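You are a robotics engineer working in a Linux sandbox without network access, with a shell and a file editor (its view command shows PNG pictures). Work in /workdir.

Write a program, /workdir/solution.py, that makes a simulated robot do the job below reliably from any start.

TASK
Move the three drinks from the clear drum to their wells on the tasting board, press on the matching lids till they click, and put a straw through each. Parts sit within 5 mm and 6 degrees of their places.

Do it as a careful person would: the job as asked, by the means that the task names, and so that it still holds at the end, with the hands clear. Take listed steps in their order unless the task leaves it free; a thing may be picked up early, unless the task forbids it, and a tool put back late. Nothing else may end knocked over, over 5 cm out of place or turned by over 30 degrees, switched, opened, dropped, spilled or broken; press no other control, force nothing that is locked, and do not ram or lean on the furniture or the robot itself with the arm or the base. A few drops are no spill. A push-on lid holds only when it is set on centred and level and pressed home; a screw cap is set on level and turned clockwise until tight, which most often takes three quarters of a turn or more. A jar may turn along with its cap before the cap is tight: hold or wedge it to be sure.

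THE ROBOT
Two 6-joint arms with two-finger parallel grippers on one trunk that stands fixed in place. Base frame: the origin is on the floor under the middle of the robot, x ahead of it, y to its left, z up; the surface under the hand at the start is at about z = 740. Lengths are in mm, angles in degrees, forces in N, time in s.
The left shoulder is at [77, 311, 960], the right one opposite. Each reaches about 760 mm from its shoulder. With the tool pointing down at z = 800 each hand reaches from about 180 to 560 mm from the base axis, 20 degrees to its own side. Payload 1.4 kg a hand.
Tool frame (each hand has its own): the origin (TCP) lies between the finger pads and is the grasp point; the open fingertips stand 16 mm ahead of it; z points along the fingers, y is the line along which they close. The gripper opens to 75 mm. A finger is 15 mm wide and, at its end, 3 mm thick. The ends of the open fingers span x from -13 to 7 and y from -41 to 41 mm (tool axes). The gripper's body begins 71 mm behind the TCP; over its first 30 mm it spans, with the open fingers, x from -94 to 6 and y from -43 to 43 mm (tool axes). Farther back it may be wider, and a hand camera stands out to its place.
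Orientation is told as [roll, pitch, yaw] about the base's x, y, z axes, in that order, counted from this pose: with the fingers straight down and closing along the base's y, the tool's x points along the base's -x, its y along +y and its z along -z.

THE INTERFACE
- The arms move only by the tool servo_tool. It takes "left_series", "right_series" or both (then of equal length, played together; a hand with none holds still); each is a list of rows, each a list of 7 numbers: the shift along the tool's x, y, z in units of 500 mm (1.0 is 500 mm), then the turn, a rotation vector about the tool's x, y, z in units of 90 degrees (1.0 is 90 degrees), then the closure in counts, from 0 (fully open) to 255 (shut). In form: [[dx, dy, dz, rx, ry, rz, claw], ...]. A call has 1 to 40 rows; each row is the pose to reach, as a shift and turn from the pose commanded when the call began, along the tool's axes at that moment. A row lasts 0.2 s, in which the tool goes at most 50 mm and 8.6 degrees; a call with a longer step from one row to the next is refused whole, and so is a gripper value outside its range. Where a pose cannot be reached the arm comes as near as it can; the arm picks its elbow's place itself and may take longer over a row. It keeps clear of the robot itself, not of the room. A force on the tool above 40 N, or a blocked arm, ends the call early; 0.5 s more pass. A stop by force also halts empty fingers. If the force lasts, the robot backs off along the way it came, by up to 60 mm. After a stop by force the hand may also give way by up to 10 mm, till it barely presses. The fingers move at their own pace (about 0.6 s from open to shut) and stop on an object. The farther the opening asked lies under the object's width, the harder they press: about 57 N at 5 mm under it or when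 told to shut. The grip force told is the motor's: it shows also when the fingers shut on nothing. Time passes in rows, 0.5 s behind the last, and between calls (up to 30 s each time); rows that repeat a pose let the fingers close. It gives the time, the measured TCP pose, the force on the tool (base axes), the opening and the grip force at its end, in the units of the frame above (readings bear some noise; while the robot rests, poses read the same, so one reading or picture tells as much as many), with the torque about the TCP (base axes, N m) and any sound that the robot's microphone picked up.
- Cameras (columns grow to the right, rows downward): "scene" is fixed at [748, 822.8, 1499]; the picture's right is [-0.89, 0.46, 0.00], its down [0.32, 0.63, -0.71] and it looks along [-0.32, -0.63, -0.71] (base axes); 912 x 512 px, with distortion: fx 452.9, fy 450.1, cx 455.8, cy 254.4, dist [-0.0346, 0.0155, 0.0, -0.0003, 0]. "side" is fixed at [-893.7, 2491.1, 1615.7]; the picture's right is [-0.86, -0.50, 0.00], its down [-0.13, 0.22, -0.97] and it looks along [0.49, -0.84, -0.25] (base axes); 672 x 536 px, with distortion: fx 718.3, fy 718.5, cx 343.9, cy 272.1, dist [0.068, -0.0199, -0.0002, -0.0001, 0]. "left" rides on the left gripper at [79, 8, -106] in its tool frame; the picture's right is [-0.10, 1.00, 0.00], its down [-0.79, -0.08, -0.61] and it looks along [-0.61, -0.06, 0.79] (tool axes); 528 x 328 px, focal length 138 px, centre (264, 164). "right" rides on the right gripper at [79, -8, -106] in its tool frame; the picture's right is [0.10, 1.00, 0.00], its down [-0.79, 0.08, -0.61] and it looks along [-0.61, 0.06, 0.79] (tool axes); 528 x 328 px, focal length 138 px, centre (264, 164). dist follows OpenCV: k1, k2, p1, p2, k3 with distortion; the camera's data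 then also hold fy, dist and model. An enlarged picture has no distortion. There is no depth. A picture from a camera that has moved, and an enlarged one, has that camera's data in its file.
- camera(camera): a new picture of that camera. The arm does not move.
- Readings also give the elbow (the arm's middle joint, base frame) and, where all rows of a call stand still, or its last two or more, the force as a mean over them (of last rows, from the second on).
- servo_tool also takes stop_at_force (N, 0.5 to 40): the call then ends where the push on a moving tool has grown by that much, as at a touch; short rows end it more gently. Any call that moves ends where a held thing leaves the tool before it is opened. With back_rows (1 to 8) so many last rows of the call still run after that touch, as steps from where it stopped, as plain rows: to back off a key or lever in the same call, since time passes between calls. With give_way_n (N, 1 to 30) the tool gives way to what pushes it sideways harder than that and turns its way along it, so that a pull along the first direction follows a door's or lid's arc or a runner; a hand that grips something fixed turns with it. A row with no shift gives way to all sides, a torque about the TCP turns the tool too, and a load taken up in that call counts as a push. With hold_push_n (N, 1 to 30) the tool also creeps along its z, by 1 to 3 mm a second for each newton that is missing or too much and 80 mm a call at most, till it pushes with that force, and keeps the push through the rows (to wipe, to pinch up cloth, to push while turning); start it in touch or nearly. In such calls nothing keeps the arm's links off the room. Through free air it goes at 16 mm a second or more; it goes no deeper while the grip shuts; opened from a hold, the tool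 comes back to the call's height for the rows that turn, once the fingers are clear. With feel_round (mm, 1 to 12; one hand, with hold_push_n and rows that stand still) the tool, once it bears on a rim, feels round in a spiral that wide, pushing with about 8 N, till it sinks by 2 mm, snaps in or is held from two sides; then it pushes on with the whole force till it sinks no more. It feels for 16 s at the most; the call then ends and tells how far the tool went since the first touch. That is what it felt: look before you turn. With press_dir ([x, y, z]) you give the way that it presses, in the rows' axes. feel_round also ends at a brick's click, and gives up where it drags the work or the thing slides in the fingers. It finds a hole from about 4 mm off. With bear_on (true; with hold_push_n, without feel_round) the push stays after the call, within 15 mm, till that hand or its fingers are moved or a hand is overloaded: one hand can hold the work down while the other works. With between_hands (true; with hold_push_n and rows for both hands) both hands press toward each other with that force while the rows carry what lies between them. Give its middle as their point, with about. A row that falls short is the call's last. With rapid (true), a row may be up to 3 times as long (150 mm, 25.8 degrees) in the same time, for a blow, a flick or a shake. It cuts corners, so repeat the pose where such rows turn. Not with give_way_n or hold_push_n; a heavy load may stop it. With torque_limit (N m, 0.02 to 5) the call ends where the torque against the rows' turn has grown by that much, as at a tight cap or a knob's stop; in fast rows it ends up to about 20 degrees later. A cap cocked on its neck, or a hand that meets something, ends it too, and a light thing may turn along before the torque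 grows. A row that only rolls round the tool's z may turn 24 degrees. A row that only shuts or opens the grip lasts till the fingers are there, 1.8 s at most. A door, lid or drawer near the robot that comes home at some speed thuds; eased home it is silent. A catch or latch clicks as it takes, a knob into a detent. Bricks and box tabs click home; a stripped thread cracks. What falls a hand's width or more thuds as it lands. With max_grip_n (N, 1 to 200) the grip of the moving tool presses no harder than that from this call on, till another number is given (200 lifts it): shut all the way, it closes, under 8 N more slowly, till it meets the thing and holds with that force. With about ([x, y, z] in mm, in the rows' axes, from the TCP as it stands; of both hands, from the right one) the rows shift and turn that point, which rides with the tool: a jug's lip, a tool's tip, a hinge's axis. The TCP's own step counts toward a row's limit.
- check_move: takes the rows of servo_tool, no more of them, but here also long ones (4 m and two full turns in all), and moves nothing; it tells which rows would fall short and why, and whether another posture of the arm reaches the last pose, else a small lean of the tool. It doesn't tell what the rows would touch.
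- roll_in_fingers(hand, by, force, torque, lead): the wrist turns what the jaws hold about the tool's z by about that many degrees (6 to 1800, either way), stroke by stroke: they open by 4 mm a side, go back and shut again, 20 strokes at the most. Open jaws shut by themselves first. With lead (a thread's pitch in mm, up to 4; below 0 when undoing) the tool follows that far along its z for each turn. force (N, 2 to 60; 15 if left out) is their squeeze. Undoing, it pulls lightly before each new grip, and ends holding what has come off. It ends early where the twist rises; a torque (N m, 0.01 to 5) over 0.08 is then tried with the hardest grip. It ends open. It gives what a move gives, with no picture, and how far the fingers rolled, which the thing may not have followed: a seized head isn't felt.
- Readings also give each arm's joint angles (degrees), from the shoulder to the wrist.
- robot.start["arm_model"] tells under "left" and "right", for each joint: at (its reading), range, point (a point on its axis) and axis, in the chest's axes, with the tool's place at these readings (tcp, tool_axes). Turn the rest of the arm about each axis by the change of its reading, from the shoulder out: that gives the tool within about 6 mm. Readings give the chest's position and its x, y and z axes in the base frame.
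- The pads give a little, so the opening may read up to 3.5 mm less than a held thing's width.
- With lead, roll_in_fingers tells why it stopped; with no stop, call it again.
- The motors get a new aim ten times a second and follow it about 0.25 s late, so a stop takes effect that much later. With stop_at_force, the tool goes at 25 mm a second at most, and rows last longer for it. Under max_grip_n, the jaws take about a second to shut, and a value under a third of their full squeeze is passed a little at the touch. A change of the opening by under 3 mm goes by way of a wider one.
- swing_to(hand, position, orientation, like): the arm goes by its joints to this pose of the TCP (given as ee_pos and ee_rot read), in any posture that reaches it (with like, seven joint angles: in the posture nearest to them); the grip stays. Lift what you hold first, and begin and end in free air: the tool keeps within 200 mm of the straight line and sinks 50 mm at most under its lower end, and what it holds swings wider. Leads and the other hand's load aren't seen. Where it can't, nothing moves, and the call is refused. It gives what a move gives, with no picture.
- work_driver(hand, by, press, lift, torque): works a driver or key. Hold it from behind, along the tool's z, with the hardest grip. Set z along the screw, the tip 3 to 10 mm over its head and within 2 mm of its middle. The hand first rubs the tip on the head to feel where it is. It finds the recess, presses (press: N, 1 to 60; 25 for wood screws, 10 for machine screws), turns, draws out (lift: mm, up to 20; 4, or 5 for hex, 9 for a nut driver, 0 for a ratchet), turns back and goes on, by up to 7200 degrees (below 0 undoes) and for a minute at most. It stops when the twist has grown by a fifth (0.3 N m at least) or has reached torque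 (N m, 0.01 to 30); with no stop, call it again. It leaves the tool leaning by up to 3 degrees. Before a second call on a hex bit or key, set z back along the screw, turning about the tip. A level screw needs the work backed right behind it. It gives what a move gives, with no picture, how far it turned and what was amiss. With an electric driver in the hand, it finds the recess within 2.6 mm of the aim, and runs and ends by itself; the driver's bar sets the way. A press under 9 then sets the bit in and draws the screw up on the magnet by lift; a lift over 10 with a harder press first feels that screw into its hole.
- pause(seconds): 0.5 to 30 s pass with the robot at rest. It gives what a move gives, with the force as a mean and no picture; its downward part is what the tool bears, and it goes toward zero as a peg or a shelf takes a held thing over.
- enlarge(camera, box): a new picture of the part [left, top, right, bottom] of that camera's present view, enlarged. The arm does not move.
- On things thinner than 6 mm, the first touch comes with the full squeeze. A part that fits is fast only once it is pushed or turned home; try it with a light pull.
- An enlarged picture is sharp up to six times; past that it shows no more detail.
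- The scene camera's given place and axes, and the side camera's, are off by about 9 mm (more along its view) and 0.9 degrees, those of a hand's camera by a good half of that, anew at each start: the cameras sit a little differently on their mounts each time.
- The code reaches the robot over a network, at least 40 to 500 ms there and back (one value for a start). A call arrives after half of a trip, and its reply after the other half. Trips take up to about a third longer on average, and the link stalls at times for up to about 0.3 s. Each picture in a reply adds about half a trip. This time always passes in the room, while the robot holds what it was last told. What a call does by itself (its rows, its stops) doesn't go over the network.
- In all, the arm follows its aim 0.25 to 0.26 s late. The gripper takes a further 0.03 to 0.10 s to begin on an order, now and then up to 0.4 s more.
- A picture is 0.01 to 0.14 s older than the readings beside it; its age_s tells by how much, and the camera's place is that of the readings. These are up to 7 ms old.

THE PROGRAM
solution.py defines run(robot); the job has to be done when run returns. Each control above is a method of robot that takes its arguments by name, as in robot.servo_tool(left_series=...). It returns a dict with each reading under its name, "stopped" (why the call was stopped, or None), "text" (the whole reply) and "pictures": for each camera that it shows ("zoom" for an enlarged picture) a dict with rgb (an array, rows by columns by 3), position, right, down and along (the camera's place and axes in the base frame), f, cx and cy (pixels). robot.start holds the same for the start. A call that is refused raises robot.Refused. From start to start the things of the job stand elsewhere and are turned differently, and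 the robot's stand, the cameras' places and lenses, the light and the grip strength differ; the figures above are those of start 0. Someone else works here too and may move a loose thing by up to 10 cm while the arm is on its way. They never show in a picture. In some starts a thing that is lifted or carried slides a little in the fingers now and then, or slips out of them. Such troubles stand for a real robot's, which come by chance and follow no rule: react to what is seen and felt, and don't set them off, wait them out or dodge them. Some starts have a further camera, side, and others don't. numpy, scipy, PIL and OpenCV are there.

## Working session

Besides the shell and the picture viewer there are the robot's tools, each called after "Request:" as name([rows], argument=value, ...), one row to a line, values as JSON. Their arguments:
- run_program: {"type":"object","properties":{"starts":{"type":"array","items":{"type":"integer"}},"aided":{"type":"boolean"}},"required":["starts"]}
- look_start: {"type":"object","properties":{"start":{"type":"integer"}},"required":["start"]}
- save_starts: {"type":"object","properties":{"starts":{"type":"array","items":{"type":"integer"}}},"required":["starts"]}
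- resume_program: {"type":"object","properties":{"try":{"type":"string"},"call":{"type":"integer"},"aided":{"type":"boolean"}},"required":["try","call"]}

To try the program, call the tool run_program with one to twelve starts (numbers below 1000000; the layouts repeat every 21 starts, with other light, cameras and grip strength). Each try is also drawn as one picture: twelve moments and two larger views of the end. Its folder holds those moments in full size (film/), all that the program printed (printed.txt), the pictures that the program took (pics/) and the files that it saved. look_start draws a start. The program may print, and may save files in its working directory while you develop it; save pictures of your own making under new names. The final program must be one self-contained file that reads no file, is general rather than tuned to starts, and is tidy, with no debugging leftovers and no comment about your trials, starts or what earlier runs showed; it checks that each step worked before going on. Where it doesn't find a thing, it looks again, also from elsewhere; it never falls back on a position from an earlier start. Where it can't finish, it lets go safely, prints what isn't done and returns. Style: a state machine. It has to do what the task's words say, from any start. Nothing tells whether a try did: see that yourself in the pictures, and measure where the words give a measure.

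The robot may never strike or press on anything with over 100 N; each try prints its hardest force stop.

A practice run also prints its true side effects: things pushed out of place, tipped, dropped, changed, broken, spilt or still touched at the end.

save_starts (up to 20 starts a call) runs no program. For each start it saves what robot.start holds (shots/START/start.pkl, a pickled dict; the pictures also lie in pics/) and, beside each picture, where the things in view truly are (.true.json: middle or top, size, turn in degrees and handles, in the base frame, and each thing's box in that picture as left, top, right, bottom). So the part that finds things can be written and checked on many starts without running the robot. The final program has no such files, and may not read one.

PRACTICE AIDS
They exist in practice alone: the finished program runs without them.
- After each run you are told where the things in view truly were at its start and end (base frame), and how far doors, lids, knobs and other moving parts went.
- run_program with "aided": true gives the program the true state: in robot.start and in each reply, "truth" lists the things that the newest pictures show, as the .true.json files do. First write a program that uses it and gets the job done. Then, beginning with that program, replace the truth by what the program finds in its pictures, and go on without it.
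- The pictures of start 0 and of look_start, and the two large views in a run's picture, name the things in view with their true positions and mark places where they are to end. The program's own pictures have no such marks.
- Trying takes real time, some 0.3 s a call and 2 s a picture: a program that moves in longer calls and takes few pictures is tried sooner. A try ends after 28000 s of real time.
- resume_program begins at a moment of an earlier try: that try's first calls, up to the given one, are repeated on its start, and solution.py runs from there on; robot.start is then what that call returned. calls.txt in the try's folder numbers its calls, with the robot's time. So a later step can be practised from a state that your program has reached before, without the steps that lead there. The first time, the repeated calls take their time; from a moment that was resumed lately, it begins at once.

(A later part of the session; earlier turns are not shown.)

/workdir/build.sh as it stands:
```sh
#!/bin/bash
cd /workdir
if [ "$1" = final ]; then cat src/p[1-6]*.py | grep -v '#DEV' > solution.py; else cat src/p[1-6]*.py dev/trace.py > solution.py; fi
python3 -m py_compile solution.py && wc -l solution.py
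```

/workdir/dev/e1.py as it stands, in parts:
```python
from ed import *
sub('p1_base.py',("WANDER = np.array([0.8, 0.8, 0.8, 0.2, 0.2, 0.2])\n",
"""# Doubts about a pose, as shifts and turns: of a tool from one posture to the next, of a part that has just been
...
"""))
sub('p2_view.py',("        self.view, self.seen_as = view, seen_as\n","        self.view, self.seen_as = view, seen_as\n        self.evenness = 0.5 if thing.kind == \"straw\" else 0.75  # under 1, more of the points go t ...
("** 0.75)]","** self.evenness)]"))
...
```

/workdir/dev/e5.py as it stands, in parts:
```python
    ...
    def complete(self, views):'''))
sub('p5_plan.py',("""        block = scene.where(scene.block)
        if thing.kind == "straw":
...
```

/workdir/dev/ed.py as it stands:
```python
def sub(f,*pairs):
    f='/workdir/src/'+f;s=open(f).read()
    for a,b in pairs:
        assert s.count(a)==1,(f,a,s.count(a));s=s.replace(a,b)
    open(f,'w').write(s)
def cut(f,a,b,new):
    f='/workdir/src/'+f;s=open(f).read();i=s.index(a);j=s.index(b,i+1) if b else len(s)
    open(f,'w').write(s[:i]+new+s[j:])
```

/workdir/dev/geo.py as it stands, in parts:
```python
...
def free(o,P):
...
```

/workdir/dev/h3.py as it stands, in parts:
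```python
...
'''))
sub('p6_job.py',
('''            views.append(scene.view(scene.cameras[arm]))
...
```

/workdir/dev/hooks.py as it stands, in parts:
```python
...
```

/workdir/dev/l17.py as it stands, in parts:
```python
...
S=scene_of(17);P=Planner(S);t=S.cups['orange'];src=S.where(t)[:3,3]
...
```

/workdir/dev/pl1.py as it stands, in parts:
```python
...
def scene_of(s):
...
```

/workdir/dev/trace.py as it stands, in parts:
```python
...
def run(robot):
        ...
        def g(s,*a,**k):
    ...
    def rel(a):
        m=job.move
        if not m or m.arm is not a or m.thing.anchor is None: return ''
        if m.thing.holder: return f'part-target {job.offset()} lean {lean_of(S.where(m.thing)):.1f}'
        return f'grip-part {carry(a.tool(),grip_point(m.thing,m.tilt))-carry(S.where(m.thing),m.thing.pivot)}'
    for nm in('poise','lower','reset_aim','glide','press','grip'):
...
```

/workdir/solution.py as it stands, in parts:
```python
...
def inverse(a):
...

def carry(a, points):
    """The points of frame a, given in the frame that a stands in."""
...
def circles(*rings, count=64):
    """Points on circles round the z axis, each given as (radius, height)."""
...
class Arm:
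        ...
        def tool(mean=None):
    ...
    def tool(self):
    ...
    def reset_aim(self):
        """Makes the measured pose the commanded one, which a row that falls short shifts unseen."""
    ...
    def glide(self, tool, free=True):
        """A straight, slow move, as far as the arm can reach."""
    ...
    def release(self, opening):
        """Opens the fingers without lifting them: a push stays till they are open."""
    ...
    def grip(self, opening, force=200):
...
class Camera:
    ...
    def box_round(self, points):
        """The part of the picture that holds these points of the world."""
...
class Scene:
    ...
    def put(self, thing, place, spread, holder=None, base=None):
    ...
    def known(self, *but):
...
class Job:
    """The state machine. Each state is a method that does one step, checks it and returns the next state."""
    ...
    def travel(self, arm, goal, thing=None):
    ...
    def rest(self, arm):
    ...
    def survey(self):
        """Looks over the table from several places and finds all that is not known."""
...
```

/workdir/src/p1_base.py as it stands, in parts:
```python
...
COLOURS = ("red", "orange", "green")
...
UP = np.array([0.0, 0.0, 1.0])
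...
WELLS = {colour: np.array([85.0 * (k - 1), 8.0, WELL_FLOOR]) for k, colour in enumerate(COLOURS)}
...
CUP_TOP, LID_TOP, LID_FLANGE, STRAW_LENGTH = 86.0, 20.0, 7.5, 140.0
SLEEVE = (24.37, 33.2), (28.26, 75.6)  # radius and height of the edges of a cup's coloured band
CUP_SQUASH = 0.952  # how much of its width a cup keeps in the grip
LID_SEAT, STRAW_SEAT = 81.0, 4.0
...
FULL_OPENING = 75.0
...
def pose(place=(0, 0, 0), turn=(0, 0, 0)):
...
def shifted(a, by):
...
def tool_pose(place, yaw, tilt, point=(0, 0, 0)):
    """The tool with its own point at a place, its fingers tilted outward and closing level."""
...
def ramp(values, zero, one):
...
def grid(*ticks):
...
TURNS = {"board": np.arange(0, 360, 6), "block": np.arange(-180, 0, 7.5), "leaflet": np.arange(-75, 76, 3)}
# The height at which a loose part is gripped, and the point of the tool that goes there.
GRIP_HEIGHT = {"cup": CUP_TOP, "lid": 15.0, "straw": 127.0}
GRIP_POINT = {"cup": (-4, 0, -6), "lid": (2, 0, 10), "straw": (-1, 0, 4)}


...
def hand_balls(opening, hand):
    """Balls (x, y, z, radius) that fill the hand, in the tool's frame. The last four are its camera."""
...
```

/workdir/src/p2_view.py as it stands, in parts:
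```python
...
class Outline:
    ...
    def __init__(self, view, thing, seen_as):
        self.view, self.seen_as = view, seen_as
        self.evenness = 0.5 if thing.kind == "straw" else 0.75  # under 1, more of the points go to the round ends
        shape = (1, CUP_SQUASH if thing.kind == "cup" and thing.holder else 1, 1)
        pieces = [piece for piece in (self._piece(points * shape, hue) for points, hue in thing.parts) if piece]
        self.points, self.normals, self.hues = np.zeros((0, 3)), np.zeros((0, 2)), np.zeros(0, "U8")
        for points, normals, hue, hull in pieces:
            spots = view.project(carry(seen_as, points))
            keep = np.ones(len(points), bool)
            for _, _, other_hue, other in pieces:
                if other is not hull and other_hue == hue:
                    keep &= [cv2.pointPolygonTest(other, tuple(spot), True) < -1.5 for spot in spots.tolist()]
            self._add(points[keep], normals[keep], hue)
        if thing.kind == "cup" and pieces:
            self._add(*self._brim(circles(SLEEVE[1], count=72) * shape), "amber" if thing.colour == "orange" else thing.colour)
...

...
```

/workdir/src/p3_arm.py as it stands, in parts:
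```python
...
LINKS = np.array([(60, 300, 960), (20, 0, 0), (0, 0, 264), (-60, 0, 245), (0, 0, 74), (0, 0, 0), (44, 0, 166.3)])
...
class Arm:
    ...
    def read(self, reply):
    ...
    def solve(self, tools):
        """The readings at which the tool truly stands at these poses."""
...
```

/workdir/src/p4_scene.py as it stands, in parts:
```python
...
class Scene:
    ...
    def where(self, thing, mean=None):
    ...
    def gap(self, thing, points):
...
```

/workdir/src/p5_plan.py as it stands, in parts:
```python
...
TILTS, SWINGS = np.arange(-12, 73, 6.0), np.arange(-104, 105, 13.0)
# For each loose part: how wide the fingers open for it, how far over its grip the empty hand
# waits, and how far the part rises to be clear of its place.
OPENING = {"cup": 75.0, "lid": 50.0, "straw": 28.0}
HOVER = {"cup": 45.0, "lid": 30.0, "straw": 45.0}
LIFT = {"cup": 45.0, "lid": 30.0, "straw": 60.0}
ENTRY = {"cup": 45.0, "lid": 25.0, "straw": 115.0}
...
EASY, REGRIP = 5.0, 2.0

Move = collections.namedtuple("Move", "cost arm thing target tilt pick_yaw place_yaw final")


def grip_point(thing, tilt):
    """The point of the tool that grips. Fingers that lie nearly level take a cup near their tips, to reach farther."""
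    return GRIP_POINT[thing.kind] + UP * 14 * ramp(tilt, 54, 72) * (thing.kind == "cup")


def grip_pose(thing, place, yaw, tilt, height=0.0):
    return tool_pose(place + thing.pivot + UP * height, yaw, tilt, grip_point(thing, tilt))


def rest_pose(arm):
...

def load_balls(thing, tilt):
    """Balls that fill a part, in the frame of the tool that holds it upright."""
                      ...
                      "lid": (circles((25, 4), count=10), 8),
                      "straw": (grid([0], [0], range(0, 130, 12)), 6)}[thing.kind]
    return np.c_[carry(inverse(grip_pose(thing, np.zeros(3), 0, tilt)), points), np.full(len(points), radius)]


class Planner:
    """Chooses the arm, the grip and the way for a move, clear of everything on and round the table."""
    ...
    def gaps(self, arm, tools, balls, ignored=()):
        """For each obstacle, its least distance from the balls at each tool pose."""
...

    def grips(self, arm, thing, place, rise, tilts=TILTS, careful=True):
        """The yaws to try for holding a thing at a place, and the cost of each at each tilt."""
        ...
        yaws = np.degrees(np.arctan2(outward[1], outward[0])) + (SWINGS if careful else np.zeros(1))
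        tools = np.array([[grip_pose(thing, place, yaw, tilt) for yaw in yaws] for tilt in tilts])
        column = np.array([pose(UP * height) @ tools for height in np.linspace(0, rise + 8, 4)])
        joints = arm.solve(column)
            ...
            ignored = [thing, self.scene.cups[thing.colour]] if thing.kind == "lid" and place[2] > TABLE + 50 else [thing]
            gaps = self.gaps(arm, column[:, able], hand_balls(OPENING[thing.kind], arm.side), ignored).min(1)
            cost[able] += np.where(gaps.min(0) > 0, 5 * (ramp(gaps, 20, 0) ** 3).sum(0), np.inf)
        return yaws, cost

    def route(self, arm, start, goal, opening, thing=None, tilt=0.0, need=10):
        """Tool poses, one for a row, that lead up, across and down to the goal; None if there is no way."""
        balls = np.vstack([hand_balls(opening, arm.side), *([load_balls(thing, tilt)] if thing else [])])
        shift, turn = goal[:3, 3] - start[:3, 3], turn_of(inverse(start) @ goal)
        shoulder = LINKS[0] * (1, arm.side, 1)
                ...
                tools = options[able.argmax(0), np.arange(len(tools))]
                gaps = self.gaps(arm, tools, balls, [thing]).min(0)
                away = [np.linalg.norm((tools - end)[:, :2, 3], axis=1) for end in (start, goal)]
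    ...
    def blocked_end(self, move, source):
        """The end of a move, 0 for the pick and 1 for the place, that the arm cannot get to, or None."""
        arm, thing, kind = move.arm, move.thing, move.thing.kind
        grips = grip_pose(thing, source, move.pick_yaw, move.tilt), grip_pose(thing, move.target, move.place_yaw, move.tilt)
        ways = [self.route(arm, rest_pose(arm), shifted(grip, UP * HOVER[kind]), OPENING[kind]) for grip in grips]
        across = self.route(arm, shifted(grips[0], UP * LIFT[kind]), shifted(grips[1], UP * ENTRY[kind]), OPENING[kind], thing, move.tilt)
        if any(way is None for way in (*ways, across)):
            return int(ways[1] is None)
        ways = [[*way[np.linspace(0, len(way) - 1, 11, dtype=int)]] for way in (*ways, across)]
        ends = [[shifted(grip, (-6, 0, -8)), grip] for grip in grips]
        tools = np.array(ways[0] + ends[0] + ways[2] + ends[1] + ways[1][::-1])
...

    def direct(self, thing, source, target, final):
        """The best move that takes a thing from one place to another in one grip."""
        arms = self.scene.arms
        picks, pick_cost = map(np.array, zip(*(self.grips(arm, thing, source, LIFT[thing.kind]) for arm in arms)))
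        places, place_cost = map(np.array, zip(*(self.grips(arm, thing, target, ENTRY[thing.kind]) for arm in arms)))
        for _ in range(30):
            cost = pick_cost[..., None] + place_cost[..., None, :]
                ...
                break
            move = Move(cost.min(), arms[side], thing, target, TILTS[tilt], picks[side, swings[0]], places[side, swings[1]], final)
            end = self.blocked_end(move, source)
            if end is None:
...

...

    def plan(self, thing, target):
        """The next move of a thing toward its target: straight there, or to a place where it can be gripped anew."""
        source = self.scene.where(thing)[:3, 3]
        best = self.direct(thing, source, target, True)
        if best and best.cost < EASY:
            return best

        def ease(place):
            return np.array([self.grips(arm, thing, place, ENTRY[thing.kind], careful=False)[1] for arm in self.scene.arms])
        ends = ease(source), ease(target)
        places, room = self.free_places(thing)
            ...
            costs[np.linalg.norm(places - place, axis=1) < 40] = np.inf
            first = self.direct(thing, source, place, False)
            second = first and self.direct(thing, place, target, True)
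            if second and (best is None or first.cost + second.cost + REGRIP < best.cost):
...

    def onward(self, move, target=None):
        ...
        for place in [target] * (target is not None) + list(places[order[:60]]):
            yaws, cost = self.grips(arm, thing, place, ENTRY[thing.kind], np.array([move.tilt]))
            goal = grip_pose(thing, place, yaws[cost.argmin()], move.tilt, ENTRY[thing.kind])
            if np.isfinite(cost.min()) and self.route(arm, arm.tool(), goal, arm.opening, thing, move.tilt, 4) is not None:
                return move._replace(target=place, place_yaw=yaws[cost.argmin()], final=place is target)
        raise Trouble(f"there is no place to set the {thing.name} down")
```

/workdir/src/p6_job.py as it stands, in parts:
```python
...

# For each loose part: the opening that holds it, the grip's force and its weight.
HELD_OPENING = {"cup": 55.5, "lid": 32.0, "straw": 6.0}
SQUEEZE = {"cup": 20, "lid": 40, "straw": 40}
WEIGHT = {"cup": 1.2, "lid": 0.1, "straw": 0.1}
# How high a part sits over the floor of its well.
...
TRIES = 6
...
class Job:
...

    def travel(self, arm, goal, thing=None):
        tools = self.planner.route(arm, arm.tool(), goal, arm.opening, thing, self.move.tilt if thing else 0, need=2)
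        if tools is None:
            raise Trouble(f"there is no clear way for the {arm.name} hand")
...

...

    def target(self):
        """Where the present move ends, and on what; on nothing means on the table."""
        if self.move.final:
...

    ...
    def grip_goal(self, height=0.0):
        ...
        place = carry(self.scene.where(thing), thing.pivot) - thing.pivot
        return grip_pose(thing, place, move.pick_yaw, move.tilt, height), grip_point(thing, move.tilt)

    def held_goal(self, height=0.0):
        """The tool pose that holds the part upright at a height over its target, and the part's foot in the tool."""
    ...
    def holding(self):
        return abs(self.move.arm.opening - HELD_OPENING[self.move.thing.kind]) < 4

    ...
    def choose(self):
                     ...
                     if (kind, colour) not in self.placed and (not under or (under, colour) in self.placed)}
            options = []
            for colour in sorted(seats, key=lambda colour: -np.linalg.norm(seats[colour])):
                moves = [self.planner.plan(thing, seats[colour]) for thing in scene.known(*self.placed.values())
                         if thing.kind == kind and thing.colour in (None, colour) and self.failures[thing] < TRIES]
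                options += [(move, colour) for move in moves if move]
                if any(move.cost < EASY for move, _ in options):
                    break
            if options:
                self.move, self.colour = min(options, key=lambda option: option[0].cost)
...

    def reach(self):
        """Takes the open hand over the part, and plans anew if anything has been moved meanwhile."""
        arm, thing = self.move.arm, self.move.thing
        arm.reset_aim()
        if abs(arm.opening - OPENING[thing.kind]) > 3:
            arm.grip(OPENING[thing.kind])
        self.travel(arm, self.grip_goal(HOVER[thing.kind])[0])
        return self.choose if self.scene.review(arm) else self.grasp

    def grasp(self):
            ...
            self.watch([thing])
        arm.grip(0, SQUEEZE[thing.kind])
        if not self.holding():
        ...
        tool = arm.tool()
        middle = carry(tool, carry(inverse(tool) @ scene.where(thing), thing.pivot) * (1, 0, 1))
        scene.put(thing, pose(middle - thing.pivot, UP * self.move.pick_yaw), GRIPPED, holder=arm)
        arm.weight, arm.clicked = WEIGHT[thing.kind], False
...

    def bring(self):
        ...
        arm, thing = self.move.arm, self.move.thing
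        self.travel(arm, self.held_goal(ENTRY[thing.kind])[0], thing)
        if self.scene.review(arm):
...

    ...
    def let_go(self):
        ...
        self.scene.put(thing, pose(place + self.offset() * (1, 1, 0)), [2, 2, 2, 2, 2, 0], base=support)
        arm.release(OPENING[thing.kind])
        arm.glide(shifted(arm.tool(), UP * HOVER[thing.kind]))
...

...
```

```bash
cd /workdir && cat dev/pl1.py; cat dev/pl2.py; cat > dev/l17c.py <<'EOF'
exec(open('/workdir/dev/l17.py').read().split('for arm in S.arms:')[0])
print(S.where(S.drum)[:3,3],src)
for arm in S.arms:
  o=src-LINKS[0]*(1,arm.side,1);y=np.degrees(np.arctan2(o[1],o[0]))
  for pt in((0,29,10),(0,-29,10)):
    op=20
    G=grid(np.arange(48,86,2.),np.arange(-52,53,4.))
    T=np.array([tool_pose(src+t.pivot,y+sw,tl,pt) for tl,sw in G]);J=arm.solve(T);B=hand_balls(op,arm.side)
    C=np.einsum('...ij,bj->...bi',T[:,:3,:3],B[:,:3])+T[:,None,:3,3];g=np.minimum(S.gap(S.drum,C),C[...,2]-740)-B[:,3]
    out=''
    for e in(28,38,48):
      s=np.where(J[:,2]>e,g.min(1),-99);k=s.argmax();out+=f'\n    e{e} {G[k]} gap {s[k]:.1f} ball {B[g[k].argmin()]}'
    print(arm.name,pt,op,out)
EOF
python3 dev/l17c.py
```

```text
import glob
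exec(''.join(open(f).read() for f in sorted(glob.glob('/workdir/src/p[1-5]*.py')))+open('/workdir/dev/hooks.py').read())
sys.path.insert(0,'/workdir/dev');import u,os
Scene.note_peak=Scene.note_seen=lambda *a:None
Arm.reached=lambda s,t:len(t)
def scene_of(s):
    st=pickle.load(open(f'/workdir/shots/{s}/start.pkl','rb'))
    class R: start=st
    T=u.truth(s);Z=np.zeros(6);P=lambda t:pose([*t['centre'][:2],t['foot_top_z'][0]],[0,0,t['yaw']])
    sw=sorted([t for t in T if 'straw' in t['name']],key=lambda t:-t['centre'][1]);f=f'/workdir/dev/leaf{s}.npy'
    if not os.path.exists(f):
        S=Scene(R);V=[S.view(c,picture=st['pictures'][c.name]) for c in (S.overhead,*S.cameras.values())]
        for t in S.things[:6]:S.discover(t,V)
        np.save(f,inverse(S.where(S.block))@S.where(S.leaflet))
    S=Scene(R);B=shifted(P(sw[1]),-6*UP);S.put(S.block,B,Z);S.put(S.leaflet,B@np.load(f),Z);S.put(S.drum,B@pose((-572,-32,0),(0,0,90)),Z)
    for t,w in zip(S.straws,sw):S.put(t,P(w),Z)
    for t in T:
        for x in S.things:
            if x.parts and x.name==t['name'].replace('taster ','').replace('tasting ',''):S.put(x,P(t),Z)
    for a in S.arms:
        a.joints=joints_for(a.side,rest_pose(a));a.links=link_poses(a.side,a.joints)
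    return S
if __name__=='__main__':
  for s in map(int,sys.argv[1:]):
    S=scene_of(s);P=Planner(S);out=[];t0=time.time();W={c:carry(S.where(S.board),WELLS[c]) for c in COLOURS};free=list(S.straws)
    for kind,h in(('cup',0),('lid',LID_SEAT),('straw',STRAW_SEAT)):
        todo=sorted(COLOURS,key=lambda c:-np.linalg.norm(W[c][:2]))
        while todo:
            M=[]
            for c in todo:
                for t in(free if kind=='straw' else [(S.cups if kind=='cup' else S.lids)[c]]):
                    m=P.plan(t,W[c]+UP*h)
                    if m:M.append((m.cost,c,m))
                if M and min(x[0] for x in M)<8:break
            if not M: out.append(f'NO {kind} {todo}');break
            _,c,m=min(M,key=lambda x:x[0]);src=S.where(m.thing)[:3,3]
            r=P.route(m.arm,rest_pose(m.arm),grip_pose(m.thing,src,m.pick_yaw,m.tilt,HOVER[kind]),OPENING[kind])
            S.put(m.thing,pose(m.target),np.zeros(6))
            r2=P.route(m.arm,grip_pose(m.thing,m.target,m.place_yaw,m.tilt,HOVER[kind]),rest_pose(m.arm),OPENING[kind])
            out.append(f"{kind[0]}{c[0]}{'' if m.final else '*'} {m.arm.name[0].upper()}{m.tilt:.0f} {m.cost:.1f}"+'!'*(r is None)+'?'*(r2 is None))
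            if m.final:
                todo.remove(c)
                if kind=='straw':free.remove(m.thing)
    print(s,' | '.join(out),round(time.time()-t0),flush=True)
from pl1 import *
for s,c in((3,'red'),(11,'orange'),(17,'orange'),(17,'green'),(16,'orange')):
    S=scene_of(s);P=Planner(S);t=S.cups[c];src=S.where(t)[:3,3];print(s,c,carry(inverse(S.where(S.drum)),src))
    for a in S.arms:
        y,C=P.grips(a,t,src,45)
        for tl,r in zip(TILTS,C):
            if np.isfinite(r).any():
                top=max(h for h in range(0,250,5) if joint_room(a.solve(grip_pose(t,src,y[r.argmin()],tl,h)))>0)
                print('  ',a.name,tl,SWINGS[r.argmin()],r.min().round(1),'top',top)
[735.8  31.1 740. ] [744. -44. 754.]
left (0, 29, 10) 20 
    e28 [ 82. -24.] gap -3.1 ball [  88.    9. -120.   20.]
    e38 [ 84. -16.] gap -7.9 ball [  88.    9. -120.   20.]
    e48 [ 48. -52.] gap -99.0 ball [ -6.3 -11.4  14.5   1.4]
left (0, -29, 10) 20 
    e28 [80. -4.] gap -1.0 ball [  88.    9. -120.   20.]
    e38 [84.  4.] gap -7.9 ball [  88.    9. -120.   20.]
    e48 [ 48. -52.] gap -99.0 ball [-6.3 11.4 14.5  1.4]
right (0, 29, 10) 20 
    e28 [66.  0.] gap -6.2 ball [ -6.8 -15.3 -18.    5.3]
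    e38 [66.  0.] gap -6.2 ball [ -6.8 -15.3 -18.    5.3]
    e48 [70.  0.] gap -6.7 ball [-14.8 -15.3 -18.    5.3]
right (0, -29, 10) 20 
    e28 [62.  4.] gap 7.1 ball [ -5.5 -22.  -60.   12. ]
    e38 [64.  8.] gap 2.9 ball [ -5.5 -22.  -60.   12. ]
    e48 [70.  0.] gap -3.0 ball [ -9. -36. -81.  18.]
```

```bash
cd /workdir && grep -n -A12 'REACH.*orange cup' runs/029_start2103/trace.txt | cut -c1-150 | head -20;  grep -n -A16 'REACH.*cola cup' runs/029_start2103/trace.txt | cut -c1-150 | head -24; cat dev/pic.py
```

```text
84:REACH call 72 t 121.2 orange cup->orange right tilt 36.0 yaws 36 3 cost 0.6 final True
85-  73 reset_aim  grip-part [-289.  -329.5  231.9] w 74.9
86-  74 travel right [530.5  36.6 862.3] grip-part [-0.4 -1.7 43.5] w 74.9
87-  76 look right: cola cup False 0.59 0.54 1 n46 (1 ok)
88-  76 look scene:  (3 ok)
89-  77 look left:  (4 ok)
90-GRASP call 77 t 129.0 
91-  78 look right: orange cup True 0.53 0.87 0 n111  
92-  79 glide  grip-part [-0.4 -1.2 30.7] w 74.9
93-  80 look right: orange cup True 0.52 0.88 5 n111  
94-  81 glide  grip-part [0.1 0.2 1. ] w 74.9
95-  82 look right: orange cup True 0.45 0.81 2 n113  
96-  82 poise True grip-part [-0.2  0.3  0.3] w 74.9
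129:REACH call 123 t 179.3 cola cup->red left tilt 72.0 yaws -29 -56 cost 5.4 final False
130-  124 reset_aim  grip-part [-515.3  197.7  207.1] w 74.9
131-  125 travel left [745.4 101.6 874.8] grip-part [-1.6  1.4 36. ] w 74.9
132-  127 look left:  (2 ok)
133-  127 look scene:  (6 ok)
134-GRASP call 127 t 195.6 
135-  128 look left: cola cup True 0.73 0.86 3 n113  
136-  129 glide  grip-part [-0.8  0.7 29.8] w 74.9
137-  130 look left: cola cup True 0.99 0.97 3 n113  
138-  131 glide  grip-part [0.8 0.  3.7] w 74.9
139-  132 look left: cola cup True 0.99 0.97 5 n113  
140-  132 poise True grip-part [ 0.5 -0.1  2.6] w 74.9
141-  133 grip 0 grip-part [0.7 0.2 2.7] w 56.2
142-  134 glide  part-target [381.3 265.3  64.2] lean 0.6 w 56.2
143-  135 look left: cola cup True 0.99 0.96 0 n113  
144-BRING call 135 t 209.1 
145-  136 travel left [ 371.  -162.8  873.5] part-target [ 0.6 -0.3 46.3] lean 0.2 w 55.9
--
161:REACH call 147 t 236.8 cola cup->red right tilt 18.0 yaws 22 -4 cost 0.5 final True
162-  148 reset_aim  grip-part [-132.8 -120.9  234.3] w 74.9
163-  149 travel right [ 372.8 -171.4  861.9] grip-part [ 0.8  0.4 42.9] w 74.9
164-  151 look right:  (4 ok)
165-  151 look scene:  (4 ok)
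166-  152 look left:  (4 ok)
"""pic.py RUN:call,call RUN:call ... : raw pictures of calls"""
import os,sys,pickle,cv2,numpy as np
from PIL import Image
ims=[];W=680;G=1
for a in sys.argv[1:]:
    if a[0]=='w':W=int(a[1:]);continue
    if a[0]=='g':G=float(a[1:]);continue
    r,c=a.split(':');st,REC=pickle.load(open(f'/workdir/runs/{r}/rec.pkl','rb'))
    F=pickle.load(open(f'/workdir/runs/{r}/fits.pkl','rb')) if os.path.exists(f'/workdir/runs/{r}/fits.pkl') else {}
    for n in c.split(','):
        im=cv2.imdecode(REC[int(n)-1][2]['pictures']['zoom']['rgb'],1);im=(255*(im/255)**G).astype(np.uint8);k=W/im.shape[1];im=cv2.resize(im,None,fx=W/im.shape[1],fy=W/im.shape[1],interpolation=cv2.INTER_CUBIC);cv2.putText(im,r[4:]+':'+n,(5,20),0,.6,(255,255,0),2);ims.append(im)
        for nm,E,inl,sc,sh,su,sp in F.get(int(n),[]):
            for p,q,g in zip(E,sp if len(sp)==len(E) else E,inl):cv2.circle(im,tuple(((p if g else q)*k).astype(int).tolist()),1,(0,0,255) if g else (255,0,255),-1)
            cv2.putText(im,f'{sc:.2f} {sh:.2f} {su:.0f}',tuple((E.min(0)*k).astype(int).tolist()),0,.45,(0,120,255),1)
cols=min(len(ims),1400//W);h=max(i.shape[0] for i in ims);ims=[np.pad(i,((0,h-i.shape[0]),(0,W-i.shape[1]),(0,0))) for i in ims];ims+=[ims[0]*0]*(-len(ims)%cols)
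Image.fromarray(np.vstack([np.hstack(ims[i:i+cols]) for i in range(0,len(ims),cols)])).save('/workdir/pics/a.png')
```

```bash
cd /workdir && python3 dev/pic.py 029_start2103:78,82,127,132
```

```text
(no output)
```

View /workdir/pics/a.png

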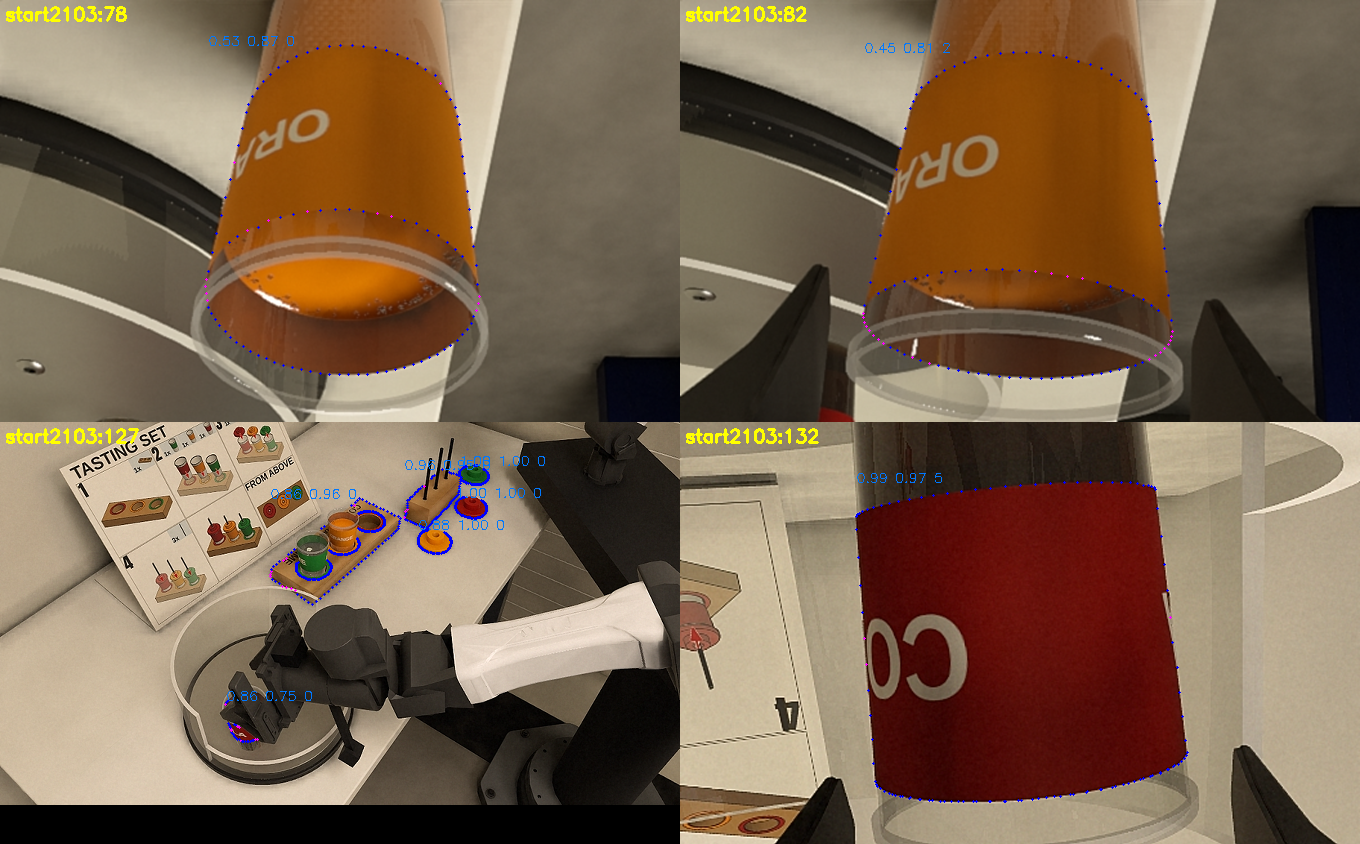

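```bash
cd /workdir && cp -r src dev/src_v3 && cat > dev/k1.py <<'EOF'


def run(robot):
    from PIL import Image
    job=Job(robot);job.survey();S=job.scene;a=S.arms[0]
    D=S.where(S.drum);print(D[:3,3])
    pts=carry(D,circles((140,0),(140,130)))
    def pic(n):
        Image.fromarray(robot.enlarge(camera='scene',box=S.overhead.box_round(pts))['pictures']['zoom']['rgb']).save(n+'.png')
    pic('d0');a.grip(0)
    P=lambda x,z:tool_pose(carry(D,(x,-122.5,z)),0,15)
    job.travel(a,P(-45,180));a.glide(P(-45,122));pic('d1')
    for x in(-30,-22,-14,-6,2):
        a.glide(P(x,122),free=False);print(x,carry(inverse(D),a.tool()[:3,3]).round(1),a.reply['left_wrist_force'])
    pic('d2');a.glide(P(-45,122));a.glide(P(-45,190));job.rest(a);pic('d3')
EOF
./build.sh final && cat dev/k1.py >> solution.py && python3 -m py_compile solution.py
```

```text
1565 solution.py
```

Request:
run_program(starts=[13], aided=true)

```text
start 13: the program ran to its end; ended at 66 s after 33 calls; force stops 0; side effects: none; picture: runs/031_start13/film.png
truly, at the start (base frame, mm): tasting board middle [560.0, 191.0, 755.0], turned -12.0 degrees; cola taster cup middle [369.0, 225.0, 783.0], turned 88.0 degrees; black steel straw middle [530.0, -135.0, 816.0], turned -90.0 degrees; orange taster cup middle [471.0, 469.0, 797.0], turned -90.0 degrees; black steel straw middle [530.0, -180.0, 816.0], turned -90.0 degrees; lime taster cup middle [356.0, 448.0, 783.0], turned -158.0 degrees; black steel straw middle [530.0, -225.0, 816.0], turned -90.0 degrees; red taster lid middle [565.0, -16.0, 750.0], turned -98.0 degrees; orange taster lid middle [450.0, -296.0, 750.0], turned -62.0 degrees; green taster lid middle [454.0, 24.0, 750.0], turned -111.0 degrees
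truly, at the end (base frame, mm): tasting board middle [560.0, 191.0, 755.0], turned -12.0 degrees; cola taster cup middle [369.0, 225.0, 783.0], turned 88.0 degrees; black steel straw middle [530.0, -135.0, 816.0], turned -90.0 degrees; orange taster cup middle [471.0, 469.0, 797.0], turned -90.0 degrees; black steel straw middle [530.0, -180.0, 816.0], turned -90.0 degrees; lime taster cup middle [356.0, 448.0, 783.0], turned -158.0 degrees; black steel straw middle [530.0, -225.0, 816.0], turned -90.0 degrees; red taster lid middle [565.0, -16.0, 750.0], turned -98.0 degrees; orange taster lid middle [450.0, -296.0, 750.0], turned -62.0 degrees; green taster lid middle [454.0, 24.0, 750.0], turned -111.0 degrees
[494. 380. 740.]
-30 [ -29.7 -122.3  121.8] [1.1, -0.6, -0.7]
-22 [ -21.5 -122.9  123. ] [0.6, 0.2, -0.3]
-14 [ -16.2 -123.   125.2] [-3.5, -0.9, -0.9]
-6 [ -15.1 -122.5  126.7] [-1.0, 0.4, 2.4]
2 [ -14.9 -122.4  126.8] [-7.8, 0.5, 2.0]
```

```bash
cd /workdir/dev && cat > h4.py <<'EOF'
from ed import *
sub('p1_base.py',
('''# The height at which a loose part is gripped, and the point of the tool that goes there.
GRIP_HEIGHT = {"cup": CUP_TOP, "lid": 15.0, "straw": 127.0}
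GRIP_POINT = {"cup": (-4, 0, -6), "lid": (2, 0, 10), "straw": (-1, 0, 4)}
''','''# The height at which a loose part is gripped; the point of its axis there is its pivot.
GRIP_HEIGHT = {"cup": CUP_TOP, "lid": 15.0, "straw": 127.0}
'''),
("# how much of its width a cup keeps in the grip","# how much of its width a cup keeps between the fingers"))
sub('p2_view.py',
('''        shape = (1, CUP_SQUASH if thing.kind == "cup" and thing.holder else 1, 1)
''','''        squashed = thing.kind == "cup" and thing.holder and thing.holder.opening > FULL_OPENING / 2
        shape = (1, CUP_SQUASH if squashed else 1, 1)
'''))
sub('p5_plan.py',
('''# For each loose part: how wide the fingers open for it, how far over its grip the empty hand
# waits, and how far the part rises to be clear of its place.
OPENING = {"cup": 75.0, "lid": 50.0, "straw": 28.0}
''','''# For each loose part: how far over its grip the empty hand waits, how far the part rises to be clear of its
# place, and how far over its target it arrives.
'''),
('''Move = collections.namedtuple("Move", "cost arm thing target tilt pick_yaw place_yaw final")


def grip_point(thing, tilt):
    """The point of the tool that grips. Fingers that lie nearly level take a cup near their tips, to reach farther."""
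    return GRIP_POINT[thing.kind] + UP * 14 * ramp(tilt, 54, 72) * (thing.kind == "cup")


def grip_pose(thing, place, yaw, tilt, height=0.0):
    return tool_pose(place + thing.pivot + UP * height, yaw, tilt, grip_point(thing, tilt))
''','''# A way to hold a part: the point of the tool that goes to its pivot, the fingers' lean to the side, their
# opening before and in the hold, and their force.
Grip = collections.namedtuple("Grip", "point cant opening width force")
GRIPS = {"cup": Grip((-4, 0, -6), 0, 75.0, 55.5, 20), "lid": Grip((2, 0, 10), 0, 50.0, 32.0, 40),
         "straw": Grip((-1, 0, 4), 0, 28.0, 6.0, 40)}
# Where the fingers have no room round a cup, they pinch its wall, above the drink.
PINCHES = [Grip((0, 28.5 * side, 8), 6 * side, 20.0, 2.0, 40) for side in (-1, 1)]

Move = collections.namedtuple("Move", "cost arm thing grip target tilt pick_yaw place_yaw final")


def grip_point(grip, tilt):
    """Fingers that lie nearly level take a part near their tips, to reach farther."""
    return np.maximum(grip.point, (-np.inf, -np.inf, np.interp(tilt, (54, 72), (-6, 8))))


def grip_pose(thing, grip, place, yaw, tilt, height=0.0):
    frame = pose(place + thing.pivot + UP * height, UP * yaw) @ pose(turn=(grip.cant, 0, 0))
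    return frame @ tool_pose(np.zeros(3), 0, tilt, grip_point(grip, tilt))
'''),
("def load_balls(thing, tilt):","def load_balls(move):"),
('''range(0, 130, 12)), 6)}[thing.kind]
    return np.c_[carry(inverse(grip_pose(thing, np.zeros(3), 0, tilt)), points), np.full(len(points), radius)]
''','''range(0, 130, 12)), 6)}[move.thing.kind]
    tool = grip_pose(move.thing, move.grip, np.zeros(3), 0, move.tilt)
    return np.c_[carry(inverse(tool), points), np.full(len(points), radius)]
'''),
("def grips(self, arm, thing, place, rise, tilts=TILTS, careful=True):","def attitudes(self, arm, thing, grip, place, rise, tilts=TILTS, careful=True):"),
("grip_pose(thing, place, yaw, tilt) for yaw","grip_pose(thing, grip, place, yaw, tilt) for yaw"),
("hand_balls(OPENING[thing.kind], arm.side)","hand_balls(grip.opening, arm.side)"),
('''    def route(self, arm, start, goal, opening, thing=None, tilt=0.0, need=10):
        """Tool poses, one for a row, that lead up, across and down to the goal; None if there is no way."""
        balls = np.vstack([hand_balls(opening, arm.side), *([load_balls(thing, tilt)] if thing else [])])
''','''    def route(self, arm, start, goal, opening, move=None, need=10):
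        """Tool poses, one for a row, that lead up, across and down to the goal; None if there is no way.

        With a move, its part is in the hand.
        """
        balls = np.vstack([hand_balls(opening, arm.side), *([load_balls(move)] if move else [])])
'''),
("gaps = self.gaps(arm, tools, balls, [thing]).min(0)","gaps = self.gaps(arm, tools, balls, [move and move.thing]).min(0)"),
('''        arm, thing, kind = move.arm, move.thing, move.thing.kind
        grips = grip_pose(thing, source, move.pick_yaw, move.tilt), grip_pose(thing, move.target, move.place_yaw, move.tilt)
        ways = [self.route(arm, rest_pose(arm), shifted(grip, UP * HOVER[kind]), OPENING[kind]) for grip in grips]
        across = self.route(arm, shifted(grips[0], UP * LIFT[kind]), shifted(grips[1], UP * ENTRY[kind]), OPENING[kind], thing, move.tilt)
''','''        arm, kind, opening = move.arm, move.thing.kind, move.grip.opening
        pick, place = (grip_pose(move.thing, move.grip, *end, move.tilt)
                       for end in ((source, move.pick_yaw), (move.target, move.place_yaw)))
        ways = [self.route(arm, rest_pose(arm), shifted(end, UP * HOVER[kind]), opening) for end in (pick, place)]
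        across = self.route(arm, shifted(pick, UP * LIFT[kind]), shifted(place, UP * ENTRY[kind]), opening, move)
'''),
("ends = [[shifted(grip, (-6, 0, -8)), grip] for grip in grips]","ends = [[shifted(end, (-6, 0, -8)), end] for end in (pick, place)]"),
("def direct(self, thing, source, target, final):","def direct(self, thing, grip, source, target, final):"),
('''        picks, pick_cost = map(np.array, zip(*(self.grips(arm, thing, source, LIFT[thing.kind]) for arm in arms)))
        places, place_cost = map(np.array, zip(*(self.grips(arm, thing, target, ENTRY[thing.kind]) for arm in arms)))
''','''
        def options(place, rise):
            return map(np.array, zip(*(self.attitudes(arm, thing, grip, place, rise) for arm in arms)))
        picks, pick_cost = options(source, LIFT[thing.kind])
        places, place_cost = options(target, ENTRY[thing.kind])
'''),
('''            move = Move(cost.min(), arms[side], thing, target, TILTS[tilt], picks[side, swings[0]], places[side, swings[1]], final)
''','''            yaws = picks[side, swings[0]], places[side, swings[1]]
            move = Move(cost.min(), arms[side], thing, grip, target, TILTS[tilt], *yaws, final)
'''),
('''    def plan(self, thing, target):
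        """The next move of a thing toward its target: straight there, or to a place where it can be gripped anew."""
        source = self.scene.where(thing)[:3, 3]
        best = self.direct(thing, source, target, True)
''','''    def plan(self, thing, grip, target):
        """The next move of a thing toward its target: straight there, or to a place where it can be gripped anew."""
        source = self.scene.where(thing)[:3, 3]
        best = self.direct(thing, grip, source, target, True)
'''),
('''            return np.array([self.grips(arm, thing, place, ENTRY[thing.kind], careful=False)[1] for arm in self.scene.arms])
''','''            return np.array([self.attitudes(arm, thing, grip, place, ENTRY[thing.kind], careful=False)[1]
                             for arm in self.scene.arms])
'''),
("first = self.direct(thing, source, place, False)","first = self.direct(thing, grip, source, place, False)"),
("self.direct(thing, place, target, True)","self.direct(thing, GRIPS[thing.kind], place, target, True)"),
('''            yaws, cost = self.grips(arm, thing, place, ENTRY[thing.kind], np.array([move.tilt]))
            goal = grip_pose(thing, place, yaws[cost.argmin()], move.tilt, ENTRY[thing.kind])
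            if np.isfinite(cost.min()) and self.route(arm, arm.tool(), goal, arm.opening, thing, move.tilt, 4) is not None:
''','''            yaws, cost = self.attitudes(arm, thing, move.grip, place, ENTRY[thing.kind], np.array([move.tilt]))
            goal = grip_pose(thing, move.grip, place, yaws[cost.argmin()], move.tilt, ENTRY[thing.kind])
            if np.isfinite(cost.min()) and self.route(arm, arm.tool(), goal, arm.opening, move, 4) is not None:
'''))
sub('p6_job.py',
('''# For each loose part: the opening that holds it, the grip's force and its weight.
HELD_OPENING = {"cup": 55.5, "lid": 32.0, "straw": 6.0}
SQUEEZE = {"cup": 20, "lid": 40, "straw": 40}
''',''),
('''    def travel(self, arm, goal, thing=None):
        tools = self.planner.route(arm, arm.tool(), goal, arm.opening, thing, self.move.tilt if thing else 0, need=2)
''','''    def travel(self, arm, goal, loaded=False):
        tools = self.planner.route(arm, arm.tool(), goal, arm.opening, self.move if loaded else None, need=2)
'''),
("return grip_pose(thing, place, move.pick_yaw, move.tilt, height), grip_point(thing, move.tilt)",
 "return grip_pose(thing, move.grip, place, move.pick_yaw, move.tilt, height), grip_point(move.grip, move.tilt)"),
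("HELD_OPENING[self.move.thing.kind]","self.move.grip.width"),
('''            options = []
            for colour in sorted(seats, key=lambda colour: -np.linalg.norm(seats[colour])):
                moves = [self.planner.plan(thing, seats[colour]) for thing in scene.known(*self.placed.values())
                         if thing.kind == kind and thing.colour in (None, colour) and self.failures[thing] < TRIES]
                options += [(move, colour) for move in moves if move]
                if any(move.cost < EASY for move, _ in options):
                    break
''','''            options = self.options(kind, seats, [GRIPS[kind]])
            if kind == "cup" and not options:
                options = self.options(kind, seats, PINCHES)
'''),
('''    def target(self):
''','''    def options(self, kind, seats, grips):
        """The moves that take parts of a kind toward these seats, with the seats' colours, up to the first easy one."""
        options = []
        for colour in sorted(seats, key=lambda colour: -np.linalg.norm(seats[colour])):
            things = [thing for thing in self.scene.known(*self.placed.values())
                      if thing.kind == kind and thing.colour in (None, colour) and self.failures[thing] < TRIES]
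            moves = [self.planner.plan(thing, grip, seats[colour]) for thing in things for grip in grips]
            options += [(move, colour) for move in moves if move]
            if any(move.cost < EASY for move, _ in options):
                break
        return options

    def target(self):
'''),
('''        arm, thing = self.move.arm, self.move.thing
        arm.reset_aim()
        if abs(arm.opening - OPENING[thing.kind]) > 3:
            arm.grip(OPENING[thing.kind])
''','''        arm, thing, opening = self.move.arm, self.move.thing, self.move.grip.opening
        arm.reset_aim()
        if abs(arm.opening - opening) > 3:
            arm.grip(opening)
'''),
("arm.grip(0, SQUEEZE[thing.kind])","arm.grip(0, self.move.grip.force)"),
('''        middle = carry(tool, carry(inverse(tool) @ scene.where(thing), thing.pivot) * (1, 0, 1))
        scene.put(thing, pose(middle - thing.pivot, UP''','''        pivot = carry(inverse(tool) @ scene.where(thing), thing.pivot)
        pivot[1] = self.move.grip.point[1]
        scene.put(thing, pose(carry(tool, pivot) - thing.pivot, UP'''),
("self.held_goal(ENTRY[thing.kind])[0], thing)","self.held_goal(ENTRY[thing.kind])[0], loaded=True)"))
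f='/workdir/src/p6_job.py';s=open(f).read().replace("arm.release(OPENING[thing.kind])","arm.release(self.move.grip.opening)");open(f,'w').write(s)
f='/workdir/dev/trace.py';s=open(f).read().replace("grip_point(m.thing,m.tilt)","grip_point(m.grip,m.tilt)");open(f,'w').write(s)
f='/workdir/dev/pl1.py';s=open(f).read();i=s.index("if __name__")
s=s[:i]+'''def play(S):
    P=Planner(S);out=[];W={c:carry(S.where(S.board),WELLS[c]) for c in COLOURS};free=list(S.straws)
    for kind,h in(('cup',0),('lid',LID_SEAT),('straw',STRAW_SEAT)):
        todo=sorted(COLOURS,key=lambda c:-np.linalg.norm(W[c][:2]))
        while todo:
            M=[]
            for G in([GRIPS[kind]],PINCHES if kind=='cup' else []):
              if M:break
              for c in todo:
                for t in(free if kind=='straw' else [(S.cups if kind=='cup' else S.lids)[c]]):
                  for g in G:
                    m=P.plan(t,g,W[c]+UP*h)
                    if m:M.append((m.cost,c,m))
                if M and min(x[0] for x in M)<EASY:break
            if not M or len(out)>25: out.append(f'NO {kind} {todo}');return out
            _,c,m=min(M,key=lambda x:x[0]);src=S.where(m.thing)[:3,3]
            S.put(m.thing,pose(m.target),np.zeros(6))
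            r2=P.route(m.arm,grip_pose(m.thing,m.grip,m.target,m.place_yaw,m.tilt,HOVER[kind]),rest_pose(m.arm),m.grip.opening,need=2)
            out.append(f"{kind[0]}{c[0]}{'' if m.final else '*'}{'P'*(m.grip in PINCHES)} {m.arm.name[0].upper()}{m.tilt:.0f} {m.cost:.1f}"+'?'*(r2 is None))
            if m.final:
                todo.remove(c)
                if kind=='straw':free.remove(m.thing)
    return out
if __name__=='__main__':
  for s in map(int,sys.argv[1:]):
    t0=time.time();print(s,' | '.join(play(scene_of(s))),round(time.time()-t0),flush=True)
'''
open(f,'w').write(s)
EOF
python3 h4.py && cd .. && ./build.sh && grep -n 'OPENING\[' solution.py; python3 dev/pl1.py 17 3; cat > dev/l17c.py <<'EOF'
exec(open('/workdir/dev/l17.py').read().split('for arm in S.arms:')[0])
arm=S.arms[1];g=PINCHES[0]
o=src-LINKS[0]*(1,arm.side,1);y=np.degrees(np.arctan2(o[1],o[0]))
for tilt in(57,60,63,66,69,72):
  for sw in(-13,0,13):
    T=grip_pose(t,g,src,y+sw,tilt);col=np.array([shifted(T,UP*h) for h in(0,18,35,53)])
    print(tilt,sw,arm.solve(col)[:,2],P.gaps(arm,col,hand_balls(20,arm.side),[t]).min(0),T[:3,3])
EOF
python3 dev/l17c.py
```

```text
1670 solution.py
17 cr R36 0.6 | cg L72 3.3 | NO cup ['orange'] 5
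3 cg R36 0.6 | co R36 0.7 | cr* L72 5.7 | cr R18 0.5 | lg R36 2.5 | lo R42 2.6 | lr R42 3.5 | sg R48 1.3 | so R36 0.6 | sr R24 0.0 5
57 -13 [12.8 12.8 12.8 12.8] [11.8 28.6 35.7 39.4] [733.6 -16.3 841.4]
57 0 [12.8 12.8 12.8 12.8] [ 8.9 23.9 31.7 37.3] [727.6 -19.4 841.4]
57 13 [12.8 12.8 12.8 12.8] [-0.2  5.9 18.7 34.6] [722.5 -23.7 841.4]
60 -13 [12.8 12.8 12.8 12.8] [ 7.5 24.6 32.6 36.4] [733.4 -16.4 841. ]
60 0 [12.8 12.8 12.8 12.8] [ 5.  21.6 28.7 34.6] [727.4 -19.5 841. ]
60 13 [25.8 22.  12.8 12.8] [ 0.   1.2 11.8 27. ] [722.3 -23.8 841. ]
63 -13 [12.8 12.8 12.8 12.8] [ 3.2 20.3 30.1 33.9] [733.2 -16.5 840.6]
63 0 [28.7 26.4 22.5 12.8] [ 1.2 18.2 26.2 32.5] [727.3 -19.6 840.6]
63 13 [37.4 36.  33.9 30.5] [-2.3 -1.1  5.8 19.8] [722.2 -24.  840.6]
66 -13 [12.8 12.8 12.8 12.8] [-1.3 16.  28.2 32. ] [733.  -16.5 840.3]
66 0 [38.7 37.8 36.2 33.7] [-2.8 14.2 24.5 30.9] [727.1 -19.7 840.3]
66 13 [44.6 43.8 42.5 40.5] [-6.9 -0.7  1.2 13. ] [722.1 -24.1 840.3]
69 -13 [27.8 26.7 24.4 19.3] [-5.8 11.6 26.9 29.9] [732.8 -16.6 839.9]
69 0 [45.3 44.8 43.9 42.3] [-7.2  9.7 23.5 27.6] [727.  -19.8 839.9]
69 13 [49.9 49.5 48.7 47.3] [-11.5   0.2  -1.    7.2] [722.  -24.2 839.9]
72 -13 [36.6 36.4 35.5 33.8] [-10.4   7.2  24.1  27.4] [732.7 -16.6 839.5]
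72 0 [50.1 50.  49.5 48.5] [-11.8   5.1  20.3  24.6] [726.8 -19.9 839.5]
72 13 [54.  53.9 53.4 52.5] [-16.    1.5  -0.3   2.8] [721.9 -24.4 839.5]
```

```bash
cd /workdir/dev && cat > h5.py <<'EOF'
from ed import *
sub('p5_plan.py',
("Grip((0, 28.5 * side, 8), 6 * side, 20.0, 2.0, 40)","Grip((0, 28.5 * side, 10), 6 * side, 16.0, 2.0, 40)"),
('''ignored).min(1)
''','''ignored).min(1)
            gaps += LEEWAY * (grip in PINCHES)
'''),
('''for side in (-1, 1)]

Move''','''for side in (-1, 1)]
LEEWAY = 5.0  # how much of the safety margin a pinch may use up

Move'''))
EOF
python3 h5.py && cd .. && ./build.sh && python3 dev/pl1.py 17; sed -i 's/hand_balls(20/hand_balls(16/' dev/l17c.py; python3 dev/l17c.py | sed -n 7,15p
```

```text
1672 solution.py
17 cr R36 0.6 | cg L72 3.3 | coP R66 7.7 | lr R30 2.2 | lo R24 1.2 | lg R12 2.6 | sr R42 1.2 | so R30 0.5 | sg R24 0.0 8
63 -13 [12.8 12.8 12.8 12.8] [ 3.6 21.  32.2 36. ] [731.4 -16.6 841.5]
63 0 [31.3 29.3 26.1 19.7] [ 2.1 18.7 28.3 34.4] [725.6 -20.1 841.5]
63 13 [39.2 37.8 35.8 32.7] [-2.  -1.7  5.8 20.2] [720.7 -24.9 841.5]
66 -13 [12.8 12.8 12.8 12.8] [-0.9 16.6 30.2 34. ] [731.2 -16.7 841.1]
66 0 [40.4 39.5 38.  35.6] [-2.5 14.6 26.5 32.8] [725.4 -20.3 841.1]
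66 13 [46.  45.2 44.  42. ] [-6.6 -1.6  0.9 13.2] [720.5 -25.1 841.1]
69 -13 [30.4 29.5 27.6 23.9] [-5.5 12.1 28.9 32. ] [731.  -16.8 840.6]
69 0 [46.7 46.2 45.3 43.8] [-7.3 10.  25.4 29.6] [725.2 -20.4 840.6]
69 13 [51.1 50.7 49.9 48.6] [-11.1  -0.7  -1.8   7.1] [720.4 -25.2 840.6]
```

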